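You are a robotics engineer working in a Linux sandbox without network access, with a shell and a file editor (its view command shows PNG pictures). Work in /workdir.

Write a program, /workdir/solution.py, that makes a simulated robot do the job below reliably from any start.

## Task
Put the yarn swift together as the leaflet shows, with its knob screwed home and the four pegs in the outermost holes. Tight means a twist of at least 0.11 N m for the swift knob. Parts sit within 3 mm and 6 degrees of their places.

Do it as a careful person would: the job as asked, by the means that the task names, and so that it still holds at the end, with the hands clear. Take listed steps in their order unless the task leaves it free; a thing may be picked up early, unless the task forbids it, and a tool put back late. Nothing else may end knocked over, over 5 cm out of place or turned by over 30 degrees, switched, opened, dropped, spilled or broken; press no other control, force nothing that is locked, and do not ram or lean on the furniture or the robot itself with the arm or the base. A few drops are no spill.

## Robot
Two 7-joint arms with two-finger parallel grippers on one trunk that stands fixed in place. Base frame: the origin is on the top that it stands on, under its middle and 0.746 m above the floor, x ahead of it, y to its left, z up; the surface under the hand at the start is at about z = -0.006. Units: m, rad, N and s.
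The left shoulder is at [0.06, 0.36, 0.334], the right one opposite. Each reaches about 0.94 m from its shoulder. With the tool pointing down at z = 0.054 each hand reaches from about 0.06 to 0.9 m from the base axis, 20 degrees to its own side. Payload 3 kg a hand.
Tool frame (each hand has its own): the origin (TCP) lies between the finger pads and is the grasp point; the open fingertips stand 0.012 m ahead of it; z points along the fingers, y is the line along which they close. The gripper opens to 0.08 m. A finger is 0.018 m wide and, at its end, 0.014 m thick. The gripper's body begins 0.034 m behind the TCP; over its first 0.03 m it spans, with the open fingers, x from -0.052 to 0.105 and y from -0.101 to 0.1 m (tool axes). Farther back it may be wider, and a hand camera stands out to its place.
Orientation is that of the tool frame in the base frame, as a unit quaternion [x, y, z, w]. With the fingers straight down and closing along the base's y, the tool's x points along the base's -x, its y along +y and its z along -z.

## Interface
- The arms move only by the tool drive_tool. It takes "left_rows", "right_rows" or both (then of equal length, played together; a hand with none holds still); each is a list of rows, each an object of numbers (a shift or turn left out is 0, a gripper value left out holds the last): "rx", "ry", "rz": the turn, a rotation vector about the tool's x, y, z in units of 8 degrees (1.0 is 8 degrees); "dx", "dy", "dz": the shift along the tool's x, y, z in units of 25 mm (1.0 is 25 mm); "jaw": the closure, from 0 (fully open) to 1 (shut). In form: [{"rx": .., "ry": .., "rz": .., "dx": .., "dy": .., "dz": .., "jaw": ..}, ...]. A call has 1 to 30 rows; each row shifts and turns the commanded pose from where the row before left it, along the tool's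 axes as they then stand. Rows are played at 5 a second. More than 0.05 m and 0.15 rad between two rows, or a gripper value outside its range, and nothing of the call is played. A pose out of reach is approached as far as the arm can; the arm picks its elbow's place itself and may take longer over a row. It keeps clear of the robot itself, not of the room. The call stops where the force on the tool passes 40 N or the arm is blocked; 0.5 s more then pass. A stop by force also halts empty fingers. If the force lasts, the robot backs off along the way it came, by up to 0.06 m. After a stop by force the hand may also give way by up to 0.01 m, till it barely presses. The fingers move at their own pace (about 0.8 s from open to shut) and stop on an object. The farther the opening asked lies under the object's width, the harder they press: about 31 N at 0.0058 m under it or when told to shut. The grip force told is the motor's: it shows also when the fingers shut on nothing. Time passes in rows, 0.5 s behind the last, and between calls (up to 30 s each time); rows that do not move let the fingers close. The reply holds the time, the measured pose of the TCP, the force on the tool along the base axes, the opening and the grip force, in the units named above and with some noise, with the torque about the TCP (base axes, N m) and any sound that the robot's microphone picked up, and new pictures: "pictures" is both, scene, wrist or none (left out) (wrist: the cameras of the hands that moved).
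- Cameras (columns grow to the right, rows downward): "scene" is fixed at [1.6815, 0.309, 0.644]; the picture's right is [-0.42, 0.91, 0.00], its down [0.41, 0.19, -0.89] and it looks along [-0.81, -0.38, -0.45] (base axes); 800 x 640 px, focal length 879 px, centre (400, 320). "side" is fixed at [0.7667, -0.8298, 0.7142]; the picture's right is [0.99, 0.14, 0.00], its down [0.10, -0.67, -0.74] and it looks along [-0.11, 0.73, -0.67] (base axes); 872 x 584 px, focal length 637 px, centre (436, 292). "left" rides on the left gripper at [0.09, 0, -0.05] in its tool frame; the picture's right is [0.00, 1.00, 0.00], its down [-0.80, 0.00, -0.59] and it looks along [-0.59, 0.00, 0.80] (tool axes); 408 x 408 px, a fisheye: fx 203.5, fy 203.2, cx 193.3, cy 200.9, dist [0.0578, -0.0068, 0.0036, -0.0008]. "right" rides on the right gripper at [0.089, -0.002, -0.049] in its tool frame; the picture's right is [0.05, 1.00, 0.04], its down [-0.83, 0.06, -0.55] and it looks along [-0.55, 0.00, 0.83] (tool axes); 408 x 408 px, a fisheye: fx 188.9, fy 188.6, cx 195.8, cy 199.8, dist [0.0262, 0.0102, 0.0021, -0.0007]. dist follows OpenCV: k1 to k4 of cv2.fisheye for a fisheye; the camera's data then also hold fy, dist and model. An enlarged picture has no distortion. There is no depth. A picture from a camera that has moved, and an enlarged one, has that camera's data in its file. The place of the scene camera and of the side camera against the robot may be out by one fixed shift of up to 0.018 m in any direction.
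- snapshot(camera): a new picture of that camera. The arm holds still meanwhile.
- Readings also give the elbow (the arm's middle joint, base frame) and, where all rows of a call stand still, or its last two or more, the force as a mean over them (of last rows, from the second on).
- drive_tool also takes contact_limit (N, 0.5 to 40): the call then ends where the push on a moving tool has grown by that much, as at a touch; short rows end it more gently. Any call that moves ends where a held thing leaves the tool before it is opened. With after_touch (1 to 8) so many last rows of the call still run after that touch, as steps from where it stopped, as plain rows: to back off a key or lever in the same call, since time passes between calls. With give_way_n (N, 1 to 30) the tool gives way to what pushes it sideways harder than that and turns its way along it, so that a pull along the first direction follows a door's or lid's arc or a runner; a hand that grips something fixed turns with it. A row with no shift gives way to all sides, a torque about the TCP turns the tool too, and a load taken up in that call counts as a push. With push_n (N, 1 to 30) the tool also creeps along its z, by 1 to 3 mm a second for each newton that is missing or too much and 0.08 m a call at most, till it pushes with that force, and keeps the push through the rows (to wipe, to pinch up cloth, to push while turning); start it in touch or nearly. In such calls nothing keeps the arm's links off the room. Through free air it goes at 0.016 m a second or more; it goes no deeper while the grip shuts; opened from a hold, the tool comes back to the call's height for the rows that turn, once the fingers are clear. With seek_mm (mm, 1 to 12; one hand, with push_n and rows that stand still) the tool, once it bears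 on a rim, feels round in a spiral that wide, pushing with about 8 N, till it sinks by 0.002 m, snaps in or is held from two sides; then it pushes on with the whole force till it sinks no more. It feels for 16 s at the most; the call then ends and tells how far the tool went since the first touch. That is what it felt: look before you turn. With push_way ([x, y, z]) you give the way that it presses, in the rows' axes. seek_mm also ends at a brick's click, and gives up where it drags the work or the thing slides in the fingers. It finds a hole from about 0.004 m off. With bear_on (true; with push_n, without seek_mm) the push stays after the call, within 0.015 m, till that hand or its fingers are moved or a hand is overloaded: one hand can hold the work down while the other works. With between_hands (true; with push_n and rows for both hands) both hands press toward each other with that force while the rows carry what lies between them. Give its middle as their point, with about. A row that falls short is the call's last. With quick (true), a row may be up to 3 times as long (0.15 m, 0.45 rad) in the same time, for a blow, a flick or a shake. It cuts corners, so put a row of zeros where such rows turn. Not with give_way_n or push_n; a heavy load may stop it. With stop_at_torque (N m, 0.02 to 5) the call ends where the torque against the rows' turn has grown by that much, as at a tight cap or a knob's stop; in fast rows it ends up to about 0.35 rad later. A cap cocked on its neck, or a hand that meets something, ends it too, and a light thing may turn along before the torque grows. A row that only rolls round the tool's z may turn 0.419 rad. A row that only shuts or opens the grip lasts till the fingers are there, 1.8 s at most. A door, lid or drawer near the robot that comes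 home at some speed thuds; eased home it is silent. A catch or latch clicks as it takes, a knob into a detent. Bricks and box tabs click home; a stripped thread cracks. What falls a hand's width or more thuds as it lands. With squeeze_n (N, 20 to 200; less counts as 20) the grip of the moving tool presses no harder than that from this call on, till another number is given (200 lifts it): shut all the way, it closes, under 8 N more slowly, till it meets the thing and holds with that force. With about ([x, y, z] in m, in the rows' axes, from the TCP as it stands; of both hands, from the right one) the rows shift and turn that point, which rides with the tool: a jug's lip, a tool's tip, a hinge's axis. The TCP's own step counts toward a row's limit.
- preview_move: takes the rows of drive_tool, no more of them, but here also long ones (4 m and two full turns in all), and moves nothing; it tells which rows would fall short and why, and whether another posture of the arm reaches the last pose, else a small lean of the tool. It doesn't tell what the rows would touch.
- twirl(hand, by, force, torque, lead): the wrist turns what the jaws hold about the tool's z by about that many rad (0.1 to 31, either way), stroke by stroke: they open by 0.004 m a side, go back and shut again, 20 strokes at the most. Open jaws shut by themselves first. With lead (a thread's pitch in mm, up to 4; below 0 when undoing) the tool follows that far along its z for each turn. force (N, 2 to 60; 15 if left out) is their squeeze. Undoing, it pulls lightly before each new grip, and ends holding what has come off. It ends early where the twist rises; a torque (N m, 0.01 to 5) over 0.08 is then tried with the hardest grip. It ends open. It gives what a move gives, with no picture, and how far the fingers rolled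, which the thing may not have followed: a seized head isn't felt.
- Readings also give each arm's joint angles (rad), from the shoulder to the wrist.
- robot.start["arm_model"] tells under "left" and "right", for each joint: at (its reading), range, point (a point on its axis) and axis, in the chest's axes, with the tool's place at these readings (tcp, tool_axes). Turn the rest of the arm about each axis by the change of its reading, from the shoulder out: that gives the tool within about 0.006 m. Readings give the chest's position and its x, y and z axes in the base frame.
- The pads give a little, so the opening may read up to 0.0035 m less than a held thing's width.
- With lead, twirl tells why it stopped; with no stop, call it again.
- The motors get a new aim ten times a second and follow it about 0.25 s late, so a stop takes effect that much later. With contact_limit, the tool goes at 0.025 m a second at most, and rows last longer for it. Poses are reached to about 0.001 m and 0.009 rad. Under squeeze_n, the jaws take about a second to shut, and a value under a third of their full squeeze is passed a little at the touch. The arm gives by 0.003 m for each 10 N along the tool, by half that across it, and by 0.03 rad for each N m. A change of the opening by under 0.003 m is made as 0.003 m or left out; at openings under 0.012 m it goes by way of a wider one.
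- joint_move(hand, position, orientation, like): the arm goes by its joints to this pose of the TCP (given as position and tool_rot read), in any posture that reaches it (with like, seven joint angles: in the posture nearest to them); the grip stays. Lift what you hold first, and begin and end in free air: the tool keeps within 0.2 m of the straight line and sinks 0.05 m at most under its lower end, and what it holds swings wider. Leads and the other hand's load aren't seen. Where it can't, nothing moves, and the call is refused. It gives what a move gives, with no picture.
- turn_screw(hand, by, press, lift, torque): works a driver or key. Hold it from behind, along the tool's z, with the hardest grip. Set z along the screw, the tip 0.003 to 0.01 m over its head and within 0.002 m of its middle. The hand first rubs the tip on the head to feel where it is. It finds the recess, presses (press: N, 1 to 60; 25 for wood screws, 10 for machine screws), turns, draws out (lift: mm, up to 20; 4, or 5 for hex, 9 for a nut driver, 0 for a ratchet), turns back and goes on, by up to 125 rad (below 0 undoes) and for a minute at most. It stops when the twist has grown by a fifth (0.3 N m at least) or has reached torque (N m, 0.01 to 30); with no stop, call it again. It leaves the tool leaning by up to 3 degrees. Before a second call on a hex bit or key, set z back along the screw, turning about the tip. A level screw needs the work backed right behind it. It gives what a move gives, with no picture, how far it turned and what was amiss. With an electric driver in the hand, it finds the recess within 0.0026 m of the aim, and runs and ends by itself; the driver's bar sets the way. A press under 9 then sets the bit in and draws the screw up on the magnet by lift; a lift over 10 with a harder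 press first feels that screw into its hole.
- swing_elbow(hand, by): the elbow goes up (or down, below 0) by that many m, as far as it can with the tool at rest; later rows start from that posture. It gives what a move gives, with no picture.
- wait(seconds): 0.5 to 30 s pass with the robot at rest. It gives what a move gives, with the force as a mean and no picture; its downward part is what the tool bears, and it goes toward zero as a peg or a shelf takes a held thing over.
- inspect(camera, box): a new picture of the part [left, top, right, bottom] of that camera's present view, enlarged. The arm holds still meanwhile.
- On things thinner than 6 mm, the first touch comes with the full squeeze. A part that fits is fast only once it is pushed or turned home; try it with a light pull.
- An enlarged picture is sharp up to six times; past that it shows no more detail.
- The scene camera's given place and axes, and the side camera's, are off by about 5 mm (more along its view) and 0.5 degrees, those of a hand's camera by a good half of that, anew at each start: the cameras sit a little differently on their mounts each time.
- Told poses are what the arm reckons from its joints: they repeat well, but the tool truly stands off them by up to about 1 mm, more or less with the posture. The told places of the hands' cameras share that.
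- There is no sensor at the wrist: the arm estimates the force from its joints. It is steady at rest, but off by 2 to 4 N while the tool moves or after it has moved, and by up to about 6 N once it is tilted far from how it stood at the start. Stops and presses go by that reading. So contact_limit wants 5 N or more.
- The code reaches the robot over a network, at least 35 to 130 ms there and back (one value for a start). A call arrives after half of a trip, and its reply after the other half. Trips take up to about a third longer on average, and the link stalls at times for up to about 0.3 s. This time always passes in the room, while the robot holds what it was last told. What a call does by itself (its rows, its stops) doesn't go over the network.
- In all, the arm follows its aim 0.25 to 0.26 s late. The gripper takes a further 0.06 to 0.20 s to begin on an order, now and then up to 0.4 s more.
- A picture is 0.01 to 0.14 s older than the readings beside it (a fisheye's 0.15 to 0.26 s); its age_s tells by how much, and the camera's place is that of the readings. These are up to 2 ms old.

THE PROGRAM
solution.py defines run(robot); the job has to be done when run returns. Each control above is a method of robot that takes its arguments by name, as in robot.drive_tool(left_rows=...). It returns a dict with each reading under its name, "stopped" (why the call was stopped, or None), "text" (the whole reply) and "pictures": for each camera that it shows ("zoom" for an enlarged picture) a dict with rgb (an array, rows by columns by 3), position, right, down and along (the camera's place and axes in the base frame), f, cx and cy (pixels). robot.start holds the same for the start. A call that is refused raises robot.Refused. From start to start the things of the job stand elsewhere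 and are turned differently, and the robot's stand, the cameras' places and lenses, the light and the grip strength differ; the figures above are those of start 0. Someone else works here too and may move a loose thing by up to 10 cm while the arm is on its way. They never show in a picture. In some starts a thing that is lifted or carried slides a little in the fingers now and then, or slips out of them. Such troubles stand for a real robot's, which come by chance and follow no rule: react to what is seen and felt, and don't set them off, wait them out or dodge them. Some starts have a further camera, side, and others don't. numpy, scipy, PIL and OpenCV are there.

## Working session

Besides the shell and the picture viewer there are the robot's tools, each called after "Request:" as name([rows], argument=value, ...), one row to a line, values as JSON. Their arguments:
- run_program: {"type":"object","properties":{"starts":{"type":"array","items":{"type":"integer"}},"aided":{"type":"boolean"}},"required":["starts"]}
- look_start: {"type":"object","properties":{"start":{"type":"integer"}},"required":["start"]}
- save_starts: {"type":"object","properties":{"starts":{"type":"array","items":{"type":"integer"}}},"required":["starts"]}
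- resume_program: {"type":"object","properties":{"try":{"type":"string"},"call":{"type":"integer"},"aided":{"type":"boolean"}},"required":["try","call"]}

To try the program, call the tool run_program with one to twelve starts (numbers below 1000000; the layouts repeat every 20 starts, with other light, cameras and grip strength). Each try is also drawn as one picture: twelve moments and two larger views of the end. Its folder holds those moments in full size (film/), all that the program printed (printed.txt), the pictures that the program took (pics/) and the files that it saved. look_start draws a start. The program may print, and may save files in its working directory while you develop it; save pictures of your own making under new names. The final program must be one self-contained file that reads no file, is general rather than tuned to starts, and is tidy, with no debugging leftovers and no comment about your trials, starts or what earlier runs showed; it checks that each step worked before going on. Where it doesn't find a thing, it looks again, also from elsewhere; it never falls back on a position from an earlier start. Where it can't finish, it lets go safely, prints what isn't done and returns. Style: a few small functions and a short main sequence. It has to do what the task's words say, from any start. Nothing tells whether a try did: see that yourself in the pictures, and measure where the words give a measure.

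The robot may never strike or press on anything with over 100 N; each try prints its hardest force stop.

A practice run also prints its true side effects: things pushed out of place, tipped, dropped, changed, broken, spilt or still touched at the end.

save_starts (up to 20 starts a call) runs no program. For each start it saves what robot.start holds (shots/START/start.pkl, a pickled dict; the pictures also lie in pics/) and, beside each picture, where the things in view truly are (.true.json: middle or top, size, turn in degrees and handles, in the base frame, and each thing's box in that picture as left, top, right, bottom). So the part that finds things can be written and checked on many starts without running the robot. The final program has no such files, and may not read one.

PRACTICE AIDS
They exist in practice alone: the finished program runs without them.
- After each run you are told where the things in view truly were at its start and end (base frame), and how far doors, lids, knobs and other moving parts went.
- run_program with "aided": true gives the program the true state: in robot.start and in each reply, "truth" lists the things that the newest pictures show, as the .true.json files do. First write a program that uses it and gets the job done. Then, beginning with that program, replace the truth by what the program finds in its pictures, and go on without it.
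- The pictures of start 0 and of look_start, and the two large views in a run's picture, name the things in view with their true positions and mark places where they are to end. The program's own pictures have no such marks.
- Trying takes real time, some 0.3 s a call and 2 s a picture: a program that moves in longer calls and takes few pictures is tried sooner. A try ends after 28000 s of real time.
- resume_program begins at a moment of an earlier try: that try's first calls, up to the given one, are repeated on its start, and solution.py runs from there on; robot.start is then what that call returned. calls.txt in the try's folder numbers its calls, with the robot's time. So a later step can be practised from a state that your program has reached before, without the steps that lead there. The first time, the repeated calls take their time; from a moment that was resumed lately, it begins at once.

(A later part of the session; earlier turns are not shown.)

```bash
cd /workdir && cat src/40_hand.py src/50_bench.py
```

```text
# ---------------------------------------------------------------- the arms

class Trouble(Exception):
    """A step did not go as planned."""


POINT_DOWN = turn(np.pi * Y)
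OPEN = 0.08
ROW_KEYS = ("dx", "dy", "dz", "rx", "ry", "rz")


class Kinematics:
    """One arm's joints, from the model that the robot tells."""

    def __init__(self, model, chest):
        self.zero, self.limits = np.array(model["at"]), np.array(model["range"])
        self.points, self.axes = np.add(model["point"], chest), unit(np.array(model["axis"]))
        self.tool = shift(np.add(model["tcp"], chest))
        self.tool[:3, :3] = Rotation.from_matrix(np.transpose(model["tool_axes"])).as_matrix()

    def forward(self, joints):
        """The tool's pose and every joint's point and axis."""
        pose, points, axes = np.eye(4), [], []
        for point, axis, angle in zip(self.points, self.axes, joints - self.zero):
            points.append(apply(pose, point))
            axes.append(pose[:3, :3] @ axis)
            pose = pose @ turn_about(point, axis * angle)
        return pose @ self.tool, np.array(points), np.array(axes)

    def skeleton(self, joints):
        """Points along the links, and along the motor that stands out to the left of the wrist."""
        _, points, axes = self.forward(joints)
        motor = points[5] + 0.065 * np.sign(self.axes[5, 1]) * axes[5]
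        line = np.vstack([points[1:6], motor, points[3]])
        return np.linspace(line[:-1], line[1:], 10).reshape(-1, 3)

    def to_wrist(self, tool):
        return tool[:3, 3] - 0.207 * tool[:3, 2] - self.points[0]

    def may_reach(self, goal):
        return norm(self.to_wrist(goal)) < 0.81

    def solve(self, goal):
        """Joint angles with the elbow up and well inside all limits, or None."""
        if not self.may_reach(goal):
            return None
        joints = np.array([heading(self.to_wrist(goal)) * self.axes[0, 2], 0.4, 0, 1.8, 0, 0.95, 0])
        twist = rotvec_of(inv(self.forward(joints)[0]) @ goal)[2]
        joints[6] = twist * (self.axes[6] @ self.tool[:3, 2])
        for _ in range(14):
            pose, points, axes = self.forward(joints)
            miss = np.r_[goal[:3, 3] - pose[:3, 3], rotvec_of(goal @ inv(pose))]
            if norm(miss) < 1e-4:
                middle = self.limits[6].mean()
                joints[6] = middle + wrap(joints[6] - middle)
                return joints if self.room(joints) > 0 else None
            slopes = np.c_[np.cross(axes, pose[:3, 3] - points), axes].T
            slopes[:, 2] = 0
            step = slopes.T @ np.linalg.solve(slopes @ slopes.T + 1e-5 * np.eye(6), miss)
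            joints = joints + step * min(1, 0.5 / abs(step).max())
        return None

    def room(self, joints):
        """How far the arm is from a joint limit, a straight elbow or a straight wrist."""
        to_limit = np.minimum(joints - self.limits[:, 0], self.limits[:, 1] - joints).min()
        return min(to_limit - 0.04, joints[3] - 0.62, joints[5] - 0.1)


class Hand:
    """One arm with its gripper and camera."""

    def __init__(self, robot, side):
        self.robot, self.side, self.reply = robot, side, robot.start
        self.arm = Kinematics(robot.start["arm_model"][side], robot.start["chest position"])
        self.shoulder = self.arm.points[0]
        self.lens = robot.start["pictures"][side]
        self.mount = inv(self.tool) @ camera_pose(self.lens)
        self.told_mount = self.mount
        self.aim = self.tool
        self.load = self.grip = self.source = None

    def reading(self, name):
        return np.array(self.reply[f"{self.side}_{name}"])

    @property
    def tool(self):
        pose = shift(self.reading("position"))
        pose[:3, :3] = Rotation.from_quat(self.reading("tool_rot")).as_matrix()
        return pose

    @property
    def gap(self):
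        return float(self.reading("finger_gap"))

    def play(self, rows, **options):
        self.reply = self.robot.drive_tool(**{self.side + "_rows": rows}, **options)
        if self.reply["stopped"]:
            self.aim = self.tool
        return not self.reply["stopped"]

    def follow(self, poses, **options):
        """Go through poses, one to a row; False if the tool did not get to the last."""
        rows = []
        for pose in poses:
            way = inv(self.aim) @ pose
            step, twist = (way[:3, 3] / MM).round(1), (rotvec_of(way) / DEG).round(1)
            rows.append(dict(zip(ROW_KEYS, np.r_[step / 25, twist / 8].tolist())))
            self.aim = self.aim @ shift(step * MM) @ turn(twist * DEG)
        played = all(self.play(rows[i:i + 30], **options) for i in range(0, len(rows), 30))
        if played and distance(self.tool, self.aim) < 6 * MM:
            return True
        self.aim = self.tool
        return False

    def drive(self, goal, speed=0.12, wiggle=0.0, **options):
        """Go straight to a pose, wiggling sideways by about that much on the way."""
        way, twist = goal[:3, 3] - self.aim[:3, 3], rotvec_of(inv(self.aim) @ goal)
        count = int(max(norm(way) * 5 / speed, norm(twist) / 0.1)) + 1
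        sideways = RANDOM.uniform(-wiggle, wiggle, (count - 1, 3)) * [1, 1, 0]
        poses = [shift(way * row / count + aside) @ self.aim @ turn(twist * row / count)
                 for row, aside in enumerate(sideways, 1)]
        return self.follow(poses + [goal], **options)

    def twirl(self, angle):
        """Run a knob down its thread with a light grip; True once it has met its seat."""
        self.reply = self.robot.twirl(hand=self.side, by=angle, lead=1.2, force=8, torque=0.06)
        self.aim = self.tool
        return bool(self.reply["stopped"])

    def jump(self, goal):
        """Go to a pose by the joints."""
        joints = self.arm.solve(goal)
        if joints is None:
            raise Trouble(f"the {self.side} hand does not reach there")
        try:
            self.reply = self.robot.joint_move(
                hand=self.side, position=goal[:3, 3].tolist(), like=joints.tolist(),
                orientation=Rotation.from_matrix(goal[:3, :3]).as_quat().tolist())
        except self.robot.Refused as refusal:
            raise Trouble(f"a move was refused: {refusal}") from None
        self.aim = self.tool if self.reply["stopped"] else goal
        if self.reply["stopped"]:
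            raise Trouble(f"a move was stopped: {self.reply['stopped']}")

    def set_gap(self, gap):
        self.play([{"jaw": float(np.clip(1 - gap / OPEN, 0, 1))}])

    def rest(self):
        """Stand still for long enough that the next picture shows the arm at rest."""
        self.reply = self.robot.wait(seconds=0.5)
        if self.load:
            self.load.pose = self.tool @ inv(self.grip)

    def sees(self, point):
        return bool(project(self.lens, self.tool @ self.mount, point)[1])

    def look(self, point=None, radius=None):
        """A picture enlarged round a point, or the whole picture."""
        if point is None:
            picture = self.robot.snapshot(camera=self.side)["pictures"][self.side]
        else:
            camera = self.tool @ self.mount
            size = self.lens["rgb"].shape[0]
            middle = project(self.lens, camera, point)[0].clip(10, size - 10)
            half = max(size / 12, self.lens["f"] * np.arctan2(radius, norm(point - camera[:3, 3])))
            box = np.r_[middle - half, middle + half].clip(0, size)
            picture = self.robot.inspect(camera=self.side, box=box.tolist())["pictures"]["zoom"]
        tool = camera_pose(picture) @ inv(self.told_mount)
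        blockers = [Part(Kind("hand", Solid(hand_boxes(self.gap))), tool)]
        return View(picture, tool, self.mount, blockers)

    def look_at(self, part, margin=0.0):
        """Enlarged pictures of the nearest two of a part's marks that are in view."""
        marks = [(part.point([x, 0, z]), radius * MM + margin) for x, z, radius in part.kind.marks]
        marks.sort(key=lambda mark: (not self.sees(mark[0]), norm(mark[0] - self.tool[:3, 3])))
        return [self.look(*mark) for mark in marks[:2]]

    def calibrate_on_pads(self):
        """Correct the camera's told place by where it sees the open fingers."""
        views = [self.look(apply(self.tool, side * 0.046 * Y), 0.026) for side in (-1, 1)]
        fits = []
        for offset in itertools.product((-4 * MM, 0, 4 * MM), repeat=3):
            mount = shift(offset) @ self.told_mount
            found = fit(Part(PADS, views[0].tool), [View(v.picture, v.tool, mount) for v in views],
                        shifts=0, turns=0, mount=(2.5 * MM, 0.1 * DEG))
            fits.append((found.support, found.correction @ mount))
        support, self.mount = max(fits, key=lambda pair: pair[0])
        return support > 0.65


# ---------------------------------------------------------------- the bench and the ways over it

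CORNERS = np.array(list(itertools.product((0, 1), repeat=3)))


class Obstacles:
    """Things that the hands and their loads have to keep clear of."""

    def __init__(self, board, things):
        self.board = board
        self.cloud = np.vstack([board.pose[:3, 3] - Z] + [thing.cloud for thing in things])
        self.tree = KDTree(self.cloud)

    def floor(self, points):
        """The height of the board or of the table under each point."""
        beside = (abs(self.board.local(points)[..., :2]) > BOARD.shape.bounds[1, :2] + 3).any(-1)
        return self.board.pose[2, 3] + beside * BOARD.shape.bounds[0, 2] * self.board.scale * MM

    def room(self, pose, boxes):
        """How far boxes (mm) at a pose are from all things; zero if they reach the floor."""
        corners = apply(pose, MM * (boxes[:, :1] + CORNERS * (boxes[:, 1:] - boxes[:, :1])))
        if (corners[..., 2] < self.floor(corners) + 0.8 * MM).any():
            return 0.0
        points = apply(inv(pose), self.cloud) / MM
        near = ((points > boxes.min((0, 1)) - 60) & (points < boxes.max((0, 1)) + 60)).all(1)
        return box_distance(points[near], boxes).min(initial=60) * MM

    def hand_room(self, tool, gap):
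        return self.room(tool, np.concatenate([hand_boxes(gap), CAMERA_BOXES]))

    def part_room(self, part):
        return self.room(part.pose, part.shape.bounds[None] * part.scale)

    def laden_room(self, hand, tool):
        load = [self.part_room(hand.load.at(tool @ inv(hand.grip)))] if hand.load else []
        return min([self.hand_room(tool, hand.gap)] + load)

    def arm_room(self, arm, joints):
        return self.tree.query(arm.skeleton(joints))[0].min() - 0.055


class Bench:
    """Both hands, and what is known of the things in front of them."""

    def __init__(self, robot):
        self.robot = robot
        self.hands = [Hand(robot, side) for side in ("right", "left")]
        self.board = Part(BOARD, np.eye(4))
        self.things, self.swift, self.tight = [], [], False

    @property
    def due(self):
        """The kind of part that is to be mounted next."""
        return (*STACK[len(self.swift):], PEG)[0]

    def others(self, *parts):
        return [thing for thing in self.things if thing not in parts]

    def mounted(self, *kinds):
        return [part for part in self.swift if part.kind in kinds]

    def loose(self, *kinds):
        return [part for part in self.others(*self.swift) if part.kind in kinds]

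    def obstacles(self, *ignored):
        return Obstacles(self.board, self.others(*ignored))

    def holder(self, part):
        return next((hand for hand in self.hands if hand.load is part), None)

    def forget(self, part):
        self.things = self.others(part)
        self.swift = [other for other in self.swift if other is not part]

    def nearest_hand(self, point):
        return min(self.hands, key=lambda hand: norm(point - hand.shoulder))

    def travel(self, hand, goal):
        """Bring a hand and its load to a pose, after the other hand has made way."""
        for other in self.hands:
            if other is not hand:
                self.park(other)
        self.fly(hand, goal)

    def park(self, hand):
        aside = hand.shoulder * [1, 1.5, 0] + [0.31, 0, 0.38]
        if norm(hand.aim[:3, 3] - aside) > 0.02:
            self.fly(hand, shift(aside) @ POINT_DOWN)

    def fly(self, hand, goal):
        """Go to a pose by the lowest of several ways that is clear."""
        obstacles = self.obstacles(hand.load)
        for height in (0, 0.17, 0.22, 0.27, 0.33, 0.39, 0.45):
            stops = [raised(hand, pose, height) for pose in (hand.aim, goal) if pose[2, 3] < height - 0.02]
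            if way_is_clear(hand, stops + [goal], obstacles):
                for stop in stops + [goal]:
                    hand.jump(stop)
                return
        raise Trouble(f"there is no clear way for the {hand.side} hand")


def raised(hand, pose, height):
    """The pose lifted to a height and drawn in until it is within reach."""
    pose = above(pose, height - pose[2, 3])
    inward = unit((hand.shoulder - pose[:3, 3]) * [1, 1, 0])
    drawn_in = (shift(inward * 0.02 * step) @ pose for step in range(10))
    return next((stop for stop in drawn_in if hand.arm.solve(stop) is not None), pose)


def way_is_clear(hand, stops, obstacles):
    """Whether arm, hand and load keep their distance while the joints go through the stops."""
    def room(joints):
        return min(obstacles.laden_room(hand, hand.arm.forward(joints)[0]),
                   obstacles.arm_room(hand.arm, joints))

    postures = [hand.reading("joint angles")] + [hand.arm.solve(stop) for stop in stops]
    if any(joints is None for joints in postures):
        return False
    for start, end in zip(postures, postures[1:]):
        rooms = np.array([room(joints) for joints in
                          np.linspace(start, end, int(abs(end - start).max() / 0.05) + 4)])
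        growth = 3 * MM * np.arange(len(rooms))
        needed = np.minimum(0.7 * rooms[0] + growth, 0.7 * rooms[-1] + growth[::-1])
        if (rooms < np.minimum(needed, 35 * MM)).any():
            return False
    return True


def go_to_view(bench, hand, point, height, spin=0.0):
    """Bring a hand that high over a point, with its camera looking down at it on a slant."""
    facing = shift(point + height * Z) @ turn((heading(point - hand.shoulder) + spin) * Z)
    wanted = facing @ shift((0.07 - 0.4 * height) * X) @ POINT_DOWN
    outward = unit((point - hand.shoulder) * [1, 1, 0])
    obstacles = bench.obstacles(hand.load)
    for offset in sorted(np.arange(-0.3, 0.2, 0.02), key=abs):
        tool = shift(offset * outward) @ wanted
        if hand.arm.solve(tool) is not None and obstacles.laden_room(hand, tool) > 0.025:
            bench.travel(hand, tool)
            if not hand.load and hand.gap < 0.9 * OPEN:
                hand.set_gap(OPEN)
            return hand.rest()
    raise Trouble(f"the {hand.side} camera cannot get there")
```

```bash
cd /workdir && cat src/60_search.py src/65_look.py
```

```text
# ---------------------------------------------------------------- searching

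def level_grid(frame, half, cell):
    """Points in the xy plane of a frame, to the given distances from its origin."""
    grid = np.mgrid[-half[0]:half[0]:cell, -half[1]:half[1]:cell, 0:1]
    return apply(frame, np.moveaxis(grid, 0, -1)[:, :, 0])


def find_board(view, frame):
    """The green board, as far as its colour tells, in the plane of a frame."""
    grid = level_grid(frame, (0.7, 0.7), 4 * MM)
    colours, inside = view.colours(grid)
    greenness = np.log(colours + 10) @ [-0.75, 1, -0.25]
    green = inside & (greenness > np.percentile(greenness[inside], [25, 96]).mean())
    green = ndimage.binary_opening(green, iterations=2)
    patches = ndimage.label(ndimage.binary_dilation(green, iterations=6))[0]
    points = grid[green & (patches == np.bincount(patches[green], minlength=1).argmax())]
    middle, (length, width), angle = cv2.minAreaRect(points[:, :2].astype(np.float32))
    yaw = wrap((angle + 90 * (length < width)) * DEG, np.pi)
    return Part(BOARD, shift([*middle, frame[2, 3]]) @ turn(yaw * Z), USUAL_SIZE)


def find_leaflet(board, views):
    """The leaflet: the best fit among the places round the board where a panel is paler
    than the table along its lower edge and its sides."""
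    model = Part(LEAFLET, shift(-8 * MM * Z) @ turn(-LEAFLET_LEAN * X))
    paths = (np.array([(x, 0, 200), (x, 0, z), (0, 0, z), (-x, 0, z), (-x, 0, 200)])
             for x, z in ((192, 20), (228, -16)))
    rims = [model.point(np.vstack(np.linspace(path[:-1], path[1:], 6))) for path in paths]

    def paleness(places):
        axes = Rotation.from_rotvec(-places[:, 2:] * Z).as_matrix()
        origins = (places * [1, 1, 0] + board.pose[:3, 3])[:, None]
        total = 0
        for view in views:
            (paper, seen), (table, also) = (view.colours(rim @ axes + origins) for rim in rims)
            bluer = np.log((paper + 10) / (table + 10)) @ [-1, 0, 1]
            total = total + (seen * also * bluer.clip(-0.1, 0.1)).sum(1)
        return total

    fits = []
    for sector in np.arange(0, 2 * np.pi, 0.5):
        out, bearing, yaw = np.mgrid[0.24:0.55:0.02, sector:sector + 0.5:0.06, -0.9:0.9:0.1].reshape(3, -1)
        places = np.c_[-out * np.sin(bearing), out * np.cos(bearing), bearing + yaw]
        x, y, yaw = places[paleness(places).argmax()]
        guess = model.at(shift(board.pose[:3, 3] + [x, y, 0]) @ turn(yaw * Z) @ model.pose)
        fits += [fit(guess, views, (), np.array([12, 12, 2]) * MM, np.array([0.5, 2, 3]) * DEG)
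                 for _ in range(2)]
    return best_fit(fits)


def edge_field(views, grid):
    """The edges that the views agree on in a level grid, as strength * exp(2i * direction)."""
    field, count = np.zeros(grid.shape[:2], np.complex64), 0.3
    for view in views:
        colours, inside = view.colours(grid)
        levels = np.log(colours + 25)
        tensor = ((cv2.Sobel(levels, -1, 1, 0) - 1j * cv2.Sobel(levels, -1, 0, 1)) ** 2).sum(-1)
        field, count = field + inside * tensor / (abs(tensor) + 0.15), count + inside
    field = field / count.astype(np.float32)
    return ndimage.gaussian_filter(field, 0.7) - ndimage.gaussian_filter(field, 6)


def likely_places(model, views, frame, half, count):
    """Where, turned about the vertical, a model's level edges best match those in the views.

    The model is posed relative to the frame; so many copies are given in the base frame.
    """
    seen = model.outline(100 * Z)
    points, tangents = model.point(model.shape.points[seen]), model.shape.tangents[seen] @ model.axes.T
    points, tangents = (values[abs(tangents[:, 2]) < 0.4] for values in (points, tangents))
    cell = max(1.8, model.shape.size / 110) * MM
    grid = level_grid(frame, half, cell)
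    size = [fft.next_fast_len(n) for n in grid.shape[:2]]
    layer = np.round((points[:, 2] - np.median(points[:, 2])) / 0.025)
    layers = [layer == number for number in np.unique(layer)]
    spectra = [fft.fft2(edge_field(views, grid + np.median(points[among, 2]) * Z), size)
               for among in layers]
    upright = abs(model.pose[2, 2]) > 0.99
    yaws = np.arange(0, model.kind.period + 1e-6 if upright else 2 * np.pi, 3 * cell / MM / model.shape.size)
    best, best_yaw = np.full(size, -np.inf), np.zeros(size)
    for yaw in yaws:
        spin, total = turn(yaw * Z), 0
        cells = np.round(apply(spin, points)[:, :2] / cell).astype(int) % size
        directions = (apply(spin, tangents) @ [1, 1j, 0]) ** 2
        for among, spectrum in zip(layers, spectra):
            template = np.zeros(size, np.complex64)
            template[tuple(cells[among].T)] = directions[among]
            total = total + spectrum * fft.fft2(template).conj()
        score = fft.ifft2(total).real
        best, best_yaw = np.maximum(best, score), np.where(score > best, yaw, best_yaw)
    peaks = np.argwhere(best == ndimage.maximum_filter(best, 9))
    peaks = peaks[np.argsort(-best[tuple(peaks.T)])[:count]]
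    return [model.at(frame @ shift([*(peak * cell - half), 0]) @ turn(best_yaw[tuple(peak)] * Z) @ model.pose)
            for peak in peaks]


def resting(kind, roll, scale):
    """A part rolled onto one of its sides, lying at the origin."""
    part = Part(kind, turn(roll * X), scale)
    return part.at(shift(-np.r_[part.centre[:2], part.cloud[:, 2].min()]) @ part.pose)


def coincide(first, second):
    """Whether much of either part lies within the bounds of the other."""
    def share(part, other):
        points, (low, high) = other.local(part.cloud), other.shape.bounds
        return ((points > low - 2) & (points < high + 2)).all(1).mean()

    return max(share(first, second), share(second, first)) > 0.4


def search(models, views, known, frame, half=(0.6, 0.34)):
    """Fits of models that rest somewhere in the plane of a frame and are no known thing;
    the best first, and one to a place."""
    def is_new(part, things):
        return not any(coincide(part, thing) for thing in things)

    fits = [fit(guess, views, known, turns=turns * DEG)
            for model in models
            for guess in likely_places(model, views, frame, half, 24 if model.kind is PEG else 8)
            if is_new(guess, known) for turns in (3, 10)]
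    distinct = []
    for found in sorted(fits, key=lambda found: -found.support):
        if is_new(found.part, known + [other.part for other in distinct]):
            distinct.append(found)
    return distinct


# ---------------------------------------------------------------- keeping track of things

SLIDE = np.array([3, 3, 0.5]) * MM
SPIN = np.array([0.1, 0.1, 4]) * DEG
TWIRLED = np.array([1, 1, 15]) * DEG
ROLLS = {"spacer": (90,), "ring": (90,), "knob": (55, 90, 170), "peg": (89,)}


def measure(bench, part, views, shifts=3 * MM, turns=5 * DEG):
    """Correct a part's pose by pictures; False if it is not about where it was."""
    found = best_fit(fit(part, views, bench.others(part), share * shifts, share * turns)
                     for share in (0.4, 1, 1, 2))
    if found.support > 0.52:
        part.pose = found.part.pose
    return found.support > 0.52


def is_seen(bench, part, views):
    return fit(part, views, bench.others(part), 1.5 * MM, 1.5 * DEG).support > 0.45


def lay_down(bench, part, views):
    """Take a loose part to lie flat if the pictures agree, and never below the floor."""
    floor = bench.obstacles().floor
    level = part.at(turn_about(part.centre, swing(part.axes[:, 2], Z)) @ part.pose)
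    level.pose = above(level.pose, (floor(level.cloud) - level.cloud[:, 2]).max())
    flat = fit(level, views, bench.others(part), SLIDE, SPIN)
    if flat.support > fit(part, views, bench.others(part), MM, DEG).support - 0.04:
        part.pose = flat.part.pose
    part.pose = above(part.pose, (floor(part.cloud) - part.cloud[:, 2]).max(initial=0))


def survey(bench, stations, height=0.38, spin=0.0):
    """Overlapping pictures of the board and its surroundings, and whole pictures."""
    tiles, wholes = [], []
    for hand, along in itertools.product(bench.hands, stations):
        point = apply(bench.board.pose, along * X)
        if hand is bench.nearest_hand(point) or norm((point - hand.shoulder)[:2]) < 0.86:
            go_to_view(bench, hand, point, height, spin)
            tiles += [hand.look(point + side * bench.board.axes[:, 1], 0.18) for side in (-0.12, 0.12)]
            wholes.append(hand.look())
    return tiles, wholes


def calibrate_on_foot(bench, hand, foot):
    """Refine a camera's mount, and the kit's size and height, by views all round the foot."""
    views = []
    for spin in (-90 * DEG, 0, 90 * DEG):
        go_to_view(bench, hand, foot.point(SPINDLE_TOP * Z), 0.08, spin)
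        views += hand.look_at(foot, 0.006)
    found = best_fit(fit(foot, views, bench.others(foot), stretch=0.02, mount=(0.4 * MM, 0.3 * DEG))
                     for _ in range(6))
    if found.support < 0.65:
        raise Trouble("the spindle foot is not where it was")
    hand.mount = found.correction @ hand.mount
    foot.pose, foot.scale = found.part.pose, found.part.scale
    bench.board.pose[2, 3], bench.board.scale = foot.pose[2, 3], foot.scale


def find_workplace(bench, spin):
    """Find the board, the leaflet behind it and the spindle foot on it; the foot."""
    scene = bench.robot.snapshot(camera="scene")["pictures"]["scene"]
    bench.board = find_board(View(scene, camera_pose(scene), np.eye(4)), shift(0.65 * X))
    hand = bench.nearest_hand(bench.board.centre)
    go_to_view(bench, hand, bench.board.centre, 0.45, spin)
    bench.board = board = find_board(hand.look(), bench.board.pose)
    tiles, wholes = survey(bench, (-0.2, 0, 0.2), 0.38, spin)
    leaflet = find_leaflet(board, wholes)
    feet = [fit(found.part, tiles, stretch=0.02) for height in (-6 * MM, 6 * MM) for found in
            search([resting(FOOT, 0, board.scale)], tiles, [], above(board.pose, height))[:3]]
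    if leaflet.support < 0.55 or best_fit(feet).support < 0.4:
        raise Trouble("the leaflet or the spindle foot cannot be seen")
    if board.local(leaflet.part.centre)[1] < 0:
        board.pose = board.pose @ turn(np.pi * Z)
    bench.things = [leaflet.part, best_fit(feet).part]
    return bench.things[-1]


def get_bearings(bench, spin):
    """Calibrate both hand cameras and find the work."""
    for hand in bench.hands:
        hand.drive(above(hand.aim, 0.4 - hand.aim[2, 3]) @ turn(spin * Z))
        hand.rest()
        if not hand.calibrate_on_pads():
            raise Trouble(f"the {hand.side} camera does not make out its fingers")
    foot = find_workplace(bench, spin)
    for hand in reversed(bench.hands):
        calibrate_on_foot(bench, hand, foot)
    bench.swift = [foot]


def locate_board(bench, views):
    """Fit the board's outline, and place the peg rack that is part of it."""
    board = best_fit(fit(bench.board, views, bench.things, np.array([reach, reach, 0]) * MM, 1.5 * DEG * Z)
                     for reach in (3, 6, 6, 12, 12)).part
    rack = Part(RACK, board.pose @ shift(RACK_ON_BOARD * board.scale * MM), board.scale)
    bench.board, bench.things = board, bench.others(*bench.loose(RACK)) + [rack]


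def level_move(before, after, turning=True):
    """The move in the plane of the board that takes a part from one pose to another."""
    yaw = turning * wrap(heading(after.axes[:, 0]) - heading(before.axes[:, 0]), np.pi)
    return shift((after.centre - before.centre) * [1, 1, 0]) @ turn_about(before.centre, yaw * Z)


def locate_swift(bench, views):
    """Find the swift anew, by its topmost bar, if it is not where it was."""
    bar = bench.mounted(*BARS)[-1]
    if is_seen(bench, bar, views):
        return
    found = search([resting(bar.kind, 0, bar.scale)], views, bench.loose(LEAFLET, RACK),
                   above(bench.board.pose, bar.kind.seat * bar.scale * MM))
    if not found or found[0].support < 0.45:
        raise Trouble("the swift cannot be found")
    change = level_move(bar, found[0].part)
    for part in bench.swift:
        part.pose = change @ part.pose


def missing_kinds(bench):
    kinds = [CROSS, LOWER_ARM, UPPER_ARM, SPACER, RING, KNOB, PEG]
    return [kind for kind in kinds
            for _ in range((4 if kind is PEG else 1) - sum(part.kind is kind for part in bench.things))]


def find_upright(bench, kind, views):
    found = search([resting(kind, 0, bench.board.scale)], views, bench.things, bench.board.pose)
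    return found[0].part if found and found[0].support > 0.56 else None


def find_fallen(bench, kind, views):
    """Look closely at the places where a part may lie on any of its sides."""
    rolls = (0, *ROLLS.get(kind.name, (90, 180, 270)))
    models = [resting(kind, roll * DEG, bench.board.scale) for roll in rolls]
    for guess, *_ in search(models, views, bench.things, above(bench.board.pose, -3 * MM))[:3]:
        hand, size, close = bench.nearest_hand(guess.centre), guess.shape.size * MM, []
        for spin in (-35 * DEG, 35 * DEG):
            go_to_view(bench, hand, guess.centre, 0.2 + size / 3, spin)
            close.append(hand.look(guess.centre, size / 2 + 0.02))
        floor = shift([*guess.centre[:2], bench.obstacles().floor(guess.centre)])
        found = best_fit([fit(guess, close, bench.things, turns=10 * DEG)]
                         + search(models, close, bench.things, floor, (size, size)))
        if found.support > 0.6:
            return found.part
    return None


def find_on_swift(bench, kind, _):
    """Look closely for a part that is due next, in its seat or caught above it."""
    for seat in open_seats(bench, kind) if kind is bench.due else ():
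        guesses = [Part(kind, above(pose_of(seat), height), bench.board.scale) for height in (0, *seat.ledges)]
        hand = bench.nearest_hand(guesses[0].centre)
        go_to_view(bench, hand, guesses[0].centre, 0.17)
        views = hand.look_at(guesses[0], 0.02)
        found = best_fit(fit(guess, views, bench.things, turns=turns)
                         for guess in guesses for turns in (SPIN, TWIRLED))
        if found.support > 0.65:
            return found.part
    return None


def take_stock(bench):
    """Look over the bench, from more sides if need be, until every part is accounted for."""
    views = []
    for height, spin in ((0.38, 0), (0.32, 50 * DEG), (0.32, -50 * DEG)):
        tiles, wholes = survey(bench, (-0.33, -0.11, 0.1, 0.3), height, spin)
        if not views:
            locate_board(bench, wholes)
            locate_swift(bench, tiles)
            for part in bench.loose(*STACK, PEG) + bench.mounted(PEG):
                if not bench.holder(part) and not is_seen(bench, part, tiles):
                    bench.forget(part)
        views += tiles
        for find in (find_upright, find_on_swift, find_fallen):
            for kind in missing_kinds(bench):
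                if part := find(bench, kind, views):
                    lay_down(bench, part, views)
                    bench.things.append(part)
        if not missing_kinds(bench):
            return
    raise Trouble(f"the {missing_kinds(bench)[0].name} cannot be found")
```

```bash
cd /workdir && cat src/70_plan.py src/80_moves.py
```

```text
# ---------------------------------------------------------------- choosing a grasp

Plan = namedtuple("Plan", "cost hand grip")
NO_PLAN = Plan(np.inf, None, None)
Seat = namedtuple("Seat", "place anchor ledges", defaults=(None, ()))
STANDOFF = 0.07
HOVER = 0.035


def seat_of(bench, kind, hole=0):
    """Where a part belongs: its pose in the frame of the part that it is placed by, and the
    heights above that at which it may catch."""
    foot, size = bench.swift[0], bench.board.scale * MM
    ledges = [height * size for height in kind.ledges]
    across = turn((kind in (CROSS, UPPER_ARM)) * np.pi / 2 * Z)
    arms = bench.mounted(LOWER_ARM, UPPER_ARM)
    if kind is PEG and len(arms) == 2:
        place = np.array([OUTER_HOLE * (-1) ** (hole // 2), 0, PEG.seat - LOWER_ARM.seat])
        return Seat(shift(place * size), arms[hole % 2], ledges)
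    if kind is UPPER_ARM and arms:
        return Seat(across, arms[0], ledges)
    return Seat(shift(kind.seat * size * Z) @ across, foot, ledges)


def pose_of(seat):
    return seat.anchor.pose @ seat.place if seat.anchor else seat.place


def open_seats(bench, kind):
    """The seat for a kind of part; for a peg the empty holes, the farthest from the rack first."""
    seats = [seat_of(bench, kind, hole) for hole in range(4 if kind is PEG else 1)]
    seats.sort(key=lambda seat: -distance(pose_of(seat), bench.loose(RACK)[0].pose))
    return [seat for seat in seats
            if all(distance(peg.pose, pose_of(seat)) > 0.06 for peg in bench.mounted(PEG))]


def hover_height(seat):
    return max(seat.ledges, default=0) + HOVER


def jaw_gap(part):
    return (part.kind.width * part.scale + 13) * MM


def holds(part):
    """Tool poses on a part, in its frame, each with what speaks against it; the best first."""
    boxes = np.concatenate([hand_boxes(jaw_gap(part)), CAMERA_BOXES])
    options = []
    for (x, z, cost), pitch in itertools.product(part.kind.grips, range(-60, 61, 15)):
        hold = shift(np.array([x, 0, z]) * part.scale * MM) @ turn(pitch * DEG * Y) @ POINT_DOWN
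        if box_distance(part.at(inv(hold)).cloud / MM, boxes).min() > 2:
            options.append((cost + (pitch / 30) ** 2, hold))
    return sorted(options, key=lambda option: option[0])


def approach_cost(hand, tool, gap, rise, obstacles, limit):
    """How tight it is to bring the hand straight down to a pose; infinite above the limit."""
    tools = [shift(height * Z) @ tool for height in np.linspace(0, rise, 4)]
    room = np.inf
    for pose in tools:
        room = min(room, obstacles.hand_room(pose, gap)) if hand.arm.may_reach(pose) else 0
        if room < 1.2 * MM or 12 * MM / (room + 3 * MM) > limit:
            return np.inf
    postures = [hand.arm.solve(pose) for pose in (tools[0], tools[-1])]
    if any(joints is None for joints in postures) or obstacles.arm_room(hand.arm, postures[0]) < 0.015:
        return np.inf
    twist = abs(postures[0][6] - hand.arm.limits[6].mean())
    return 12 * MM / (room + 3 * MM) + 0.1 / (min(map(hand.arm.room, postures)) + 0.04) + 0.05 * twist


def best_spin(hand, part, hold, rise, obstacles, limit):
    """Among the turns that leave a part alike, the one that suits a hold best, and its cost."""
    best, period = (np.inf, np.eye(4)), part.kind.period or 15 * DEG
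    for angle in np.arange(0, 2 * np.pi - 1e-6, period):
        spin = turn(angle * Z)
        cost = approach_cost(hand, part.pose @ spin @ hold, jaw_gap(part), rise, obstacles, limit)
        if cost < limit:
            best, limit = (cost, spin), cost
    return best


def plan_transfer(hands, part, seat, obstacles, limit=12.0):
    """The best way to take a part so that it can be lowered into a seat, or NO_PLAN."""
    def placing(hand, hold, limit):
        if part.kind is KNOB and seat.anchor and hold[2, 2] > -np.cos(3 * DEG):
            return np.inf
        return best_spin(hand, part.at(pose_of(seat)), hold, hover_height(seat), obstacles, limit)[0]

    best = NO_PLAN
    for hand in hands:
        if hand.load is part:
            return Plan(0, hand, hand.grip) if placing(hand, hand.grip, limit) < limit else NO_PLAN
    for (cost, hold), hand in itertools.product(holds(part), hands):
        if cost > limit - 0.6:
            break
        taking, spin = best_spin(hand, part, hold, STANDOFF, obstacles, limit - cost - 0.3)
        if taking < limit and (total := cost + taking + placing(hand, hold, limit - cost - taking)) < limit:
            best, limit = Plan(total, hand, spin @ hold), total
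    return best


def parts_to_come(bench, kind):
    """The parts that are still to be mounted before one of this kind, as they will sit."""
    earlier = itertools.takewhile(lambda other: other is not kind, STACK[len(bench.swift):])
    return [Part(other, pose_of(seat_of(bench, other)), bench.board.scale) for other in earlier]


def is_handy(bench, part, pose):
    """Whether a part at that pose is out of the swift's way and can be mounted in its turn."""
    to_come = parts_to_come(bench, part.kind)
    gone = bench.loose(*(other.kind for other in to_come))
    obstacles = Obstacles(bench.board, bench.others(part, *gone) + to_come)
    if Obstacles(bench.board, to_come).part_room(part.at(above(pose, 0.01))) < 5 * MM and to_come:
        return False
    return any(plan_transfer(bench.hands, part.at(pose), seat, obstacles, 7.0) is not NO_PLAN
               for seat in open_seats(bench, part.kind))


def free_spots(bench, part):
    """Poses in which a part could lie on the board, the roomiest and nearest first."""
    crowd = Obstacles(bench.board, bench.others(part) + parts_to_come(bench, RING))
    lying = resting(part.kind, 89 * DEG * (part.kind is PEG), part.scale).pose
    yaws = np.arange(0, np.pi * (1 + (part.kind is PEG)), 30 * DEG) if part.shape.size > 90 else [0]
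    spots = []
    for along, across, yaw in itertools.product(np.arange(-8, 9) * 0.04, np.arange(-4, 5) * 0.028, yaws):
        spot = part.at(bench.board.pose @ shift([along, across, 0]) @ turn(yaw * Z) @ lying)
        room = crowd.part_room(spot.at(above(spot.pose, 2 * MM)))
        if room > 0.015 and np.mean(crowd.floor(spot.cloud) < bench.board.pose[2, 3] - MM) < 0.2:
            reach = min(abs(norm((spot.centre - hand.shoulder)[:2]) - 0.52) for hand in bench.hands)
            spots.append((0.2 * reach - room + RANDOM.uniform(0, 0.01), spot.pose))
    return [pose for _, pose in sorted(spots, key=lambda spot: spot[0])]


def spot_aside(bench, part):
    """A free spot that a part can be moved to and mounted from, or None."""
    seats = (Seat(pose) for pose in free_spots(bench, part)[:30] if is_handy(bench, part, pose))
    obstacles = bench.obstacles(part)
    return next((seat for seat in seats
                 if plan_transfer(bench.hands, part, seat, obstacles) is not NO_PLAN), None)


# ---------------------------------------------------------------- handling parts

TOUCH = 7


def approach(bench, part, seat):
    """Bring a hand over a part and measure it there; the plan for taking it, or NO_PLAN."""
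    plan = plan_transfer(bench.hands, part, seat, bench.obstacles(part))
    for _ in range(4):
        if plan is NO_PLAN or plan.hand.load:
            return plan
        hand = plan.hand
        bench.travel(hand, above(part.pose @ plan.grip, STANDOFF))
        hand.rest()
        views = hand.look_at(part, 0.008)
        if not measure(bench, part, views):
            if part not in bench.swift:
                bench.forget(part)
            raise Trouble(f"the {part.kind.name} is not where it was")
        lay_down(bench, part, views)
        grasp, obstacles = part.pose @ plan.grip, bench.obstacles(part)
        if approach_cost(hand, grasp, jaw_gap(part), STANDOFF, obstacles, np.inf) == np.inf:
            plan = plan_transfer(bench.hands, part, seat, obstacles)
        elif distance(above(grasp, STANDOFF), hand.aim) < 0.008:
            return plan
    return NO_PLAN


def reach_for(part, plan):
    """Lower the open fingers round a part."""
    hand, grasp = plan.hand, part.pose @ plan.grip
    hand.set_gap(jaw_gap(part))
    hand.drive(shift(0.05 * unit(Z - grasp[2, 1] * grasp[:3, 1])) @ grasp)
    hand.drive(grasp, 0.025, contact_limit=TOUCH)
    if distance(hand.tool, grasp) > 2.5 * MM:
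        raise Trouble(f"the fingers met something beside the {part.kind.name}")


def take(part, plan):
    hand = plan.hand
    reach_for(part, plan)
    hand.set_gap(0)
    if abs(hand.gap - part.kind.width * part.scale * MM) > 3.5 * MM:
        raise Trouble(f"the fingers missed the {part.kind.name}")
    hand.load, hand.grip, hand.source = part, plan.grip, part.pose


def check_load(bench, hand):
    part = hand.load
    if hand.gap < 0.6 * part.kind.width * MM:
        hand.load = None
        bench.forget(part)
        raise Trouble(f"the {part.kind.name} slipped out of the fingers")


def measure_load(bench, hand):
    """Measure how the held part sits in the fingers."""
    hand.rest()
    check_load(bench, hand)
    part = hand.load
    views = hand.look_at(part)
    if not measure(bench, part, views):
        views = hand.look_at(part, 0.025)
        slides = (shift(RANDOM.normal(0, 6 * MM, 3) * [1, 0, 1]) @ turn(RANDOM.normal(0, 12 * DEG) * Y)
                  for _ in range(60))
        part.pose = best_fit(fit(part.at(hand.tool @ slide @ inv(hand.grip)), views)
                             for slide in slides).part.pose
        if not measure(bench, part, views):
            raise Trouble(f"the {part.kind.name} sits badly in the fingers")
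    hand.grip = inv(part.pose) @ views[0].tool


def measure_swift(bench, hand, part, shifts=SLIDE, turns=SPIN):
    """Measure one part of the swift, and move the others along with it."""
    before = part.at(part.pose)
    if not measure(bench, part, hand.look_at(part), shifts, turns):
        return False
    swivels = part.kind in (LOWER_ARM, UPPER_ARM)
    for other in bench.swift:
        if other is not part:
            turning = part.kind is FOOT or swivels and other.kind in (LOWER_ARM, UPPER_ARM, PEG)
            other.pose = level_move(before, part, turning) @ other.pose
    return True


def tool_at_seat(hand, seat):
    """The nearest tool pose at which the load is in its seat."""
    period = hand.load.kind.period
    twist = heading((inv(pose_of(seat)) @ hand.load.pose)[:3, 0])
    return pose_of(seat) @ turn((twist - wrap(twist, period) if period else twist) * Z) @ hand.grip


def carry(bench, hand, seat):
    """Lift the load, bring it over a seat, and measure both there."""
    part, height = hand.load, hover_height(seat)
    if distance(part.pose, hand.source) < 0.01:
        hand.drive(above(hand.aim, 0.11), 0.06)
    check_load(bench, hand)
    cost, spin = best_spin(hand, part.at(pose_of(seat)), hand.grip, height, bench.obstacles(part), np.inf)
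    if cost == np.inf:
        raise Trouble(f"the {part.kind.name} cannot be put there as it is held")
    hover = above(pose_of(seat) @ spin @ hand.grip, height)
    if part.kind in BARS and seat.anchor:
        hover = hover @ shift(0.045 * np.sign(hover[:3, 1] @ (hand.shoulder - hover[:3, 3])) * Y)
    bench.travel(hand, hover)
    measure_load(bench, hand)
    if seat.anchor and not measure_swift(bench, hand, seat.anchor):
        raise Trouble("the swift is not where it was")
    hand.drive(above(tool_at_seat(hand, seat), height - 0.015))


def wiggle_past(hand, seat, ledge, misses):
    goal = tool_at_seat(hand, seat)
    hand.drive(above(goal, ledge + 3 * MM), 0.025, contact_limit=TOUCH)
    hand.drive(above(goal, max(ledge - 4 * MM, 0)), 0.002, (0.7 + 0.3 * misses) * MM, contact_limit=TOUCH)


def lower_past(bench, hand, seat, ledge):
    """Lower the load past a height at which it may catch, and try anew while it does."""
    for misses in range(6):
        wiggle_past(hand, seat, ledge, misses)
        measure_load(bench, hand)
        if hand.load.pose[2, 3] - pose_of(seat)[2, 3] < max(ledge - 2 * MM, 1.3 * MM):
            return
        hand.drive(above(hand.aim, 4 * MM))
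        hand.rest()
        measure_swift(bench, hand, seat.anchor)
    raise Trouble(f"the {hand.load.kind.name} keeps catching")


def twist_down(hand, seat, depth):
    """Twist a peg to and fro down its snug hole. As the arms tip under it, the hand goes
    that far past the seat and comes back."""
    goal, hole = tool_at_seat(hand, seat), pose_of(seat)[:3, 3]
    heights = np.arange(hand.aim[2, 3] - goal[2, 3], -depth, -0.3 * MM)
    hand.follow([turn_about(hole, 10 * DEG * np.sin(row * np.pi / 4) * Z) @ above(goal, height)
                 for row, height in enumerate(heights)], contact_limit=10)
    hand.drive(above(goal, max(hand.aim[2, 3] - goal[2, 3], 0)), 0.01)
    hand.rest()


def press_home(bench, hand, seat):
    """Press a peg in until the camera sees its shoulder on the arm."""
    peg, mouth = hand.load, seat.ledges[0]
    wiggle_past(hand, seat, mouth, 0)
    for misses in range(4):
        twist_down(hand, seat, (12 + 2 * misses) * peg.scale * MM)
        check_load(bench, hand)
        views, tipped = hand.look_at(peg), seat.anchor.at(seat.anchor.pose)
        measure(bench, peg, views)
        hand.grip = inv(peg.pose) @ views[0].tool
        tipped = best_fit(fit(tipped, views, [peg], reach * MM) for reach in (2, 4, 8)).part
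        proud = (inv(tipped.pose @ seat.place) @ peg.pose)[2, 3]
        if proud < 1.5 * MM:
            return
        if proud > mouth - 2 * MM:
            hand.drive(above(tool_at_seat(hand, seat), mouth + 0.01), 0.02)
            raise Trouble("the peg missed its hole")


def put_in(bench, hand, seat):
    if not seat.anchor:
        hand.drive(tool_at_seat(hand, seat), 0.012, contact_limit=TOUCH)
        hand.rest()
    elif hand.load.kind is PEG:
        press_home(bench, hand, seat)
    else:
        for ledge in (*seat.ledges, 0):
            lower_past(bench, hand, seat, ledge)
        if hand.load.kind is KNOB:
            hand.twirl(7)


def let_go(hand, rise):
    hand.set_gap(hand.gap + 0.012)
    hand.load = None
    hand.drive(above(hand.aim, rise), 0.08)
    hand.rest()


def is_stuck(part, seat):
    return part.kind is PEG and distance(part.pose, pose_of(seat)) < 0.014


def transfer(bench, part, seat):
    """Take a part, put it in a seat and measure it there; False if that is out of reach."""
    plan = approach(bench, part, seat)
    if plan is NO_PLAN:
        return False
    hand = plan.hand
    if not hand.load:
        take(part, plan)
    if not is_stuck(part, seat):
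        carry(bench, hand, seat)
    put_in(bench, hand, seat)
    let_go(hand, max(hover_height(seat), STANDOFF))
    if seat.anchor:
        measure_swift(bench, hand, seat.anchor)
    if not measure(bench, part, hand.look_at(part), turns=TWIRLED if part.kind is KNOB else 5 * DEG):
        bench.forget(part)
        raise Trouble(f"the {part.kind.name} did not stay where it was put")
    return True


def draw_nearer(bench, bar):
    """Hook an open finger behind the end of a bar that lies too far off, and pull it in."""
    def way(hand, x, yaw, pitch):
        tool = shift(bar.point([x, 0, 19])) @ turn((heading(bar.axes[:, 0]) + yaw * DEG) * Z)
        tool = tool @ turn(pitch * DEG * Y) @ POINT_DOWN
        return tool, shift(0.045 * unit((hand.shoulder - tool[:3, 3]) * [1, 1, 0])) @ tool

    def cost(option):
        return sum(approach_cost(option[0], tool, OPEN, HOVER, obstacles, np.inf) for tool in way(*option))

    end, obstacles = bar.shape.bounds[1, 0] - 22, bench.obstacles(bar)
    best = min(itertools.product(bench.hands, (-end, end), (-140, -40, 40, 140), range(-40, 41, 5)), key=cost)
    hand = best[0]
    if cost(best) == np.inf:
        raise Trouble(f"no hand can get at the {bar.kind.name}")
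    bench.travel(hand, above(way(*best)[0], STANDOFF))
    hand.set_gap(OPEN)
    if measure(bench, bar, hand.look_at(bar, 0.008)):
        all(hand.drive(tool, 0.025, contact_limit=TOUCH) for tool in way(*best))
        let_go(hand, STANDOFF)
    bench.forget(bar)
```

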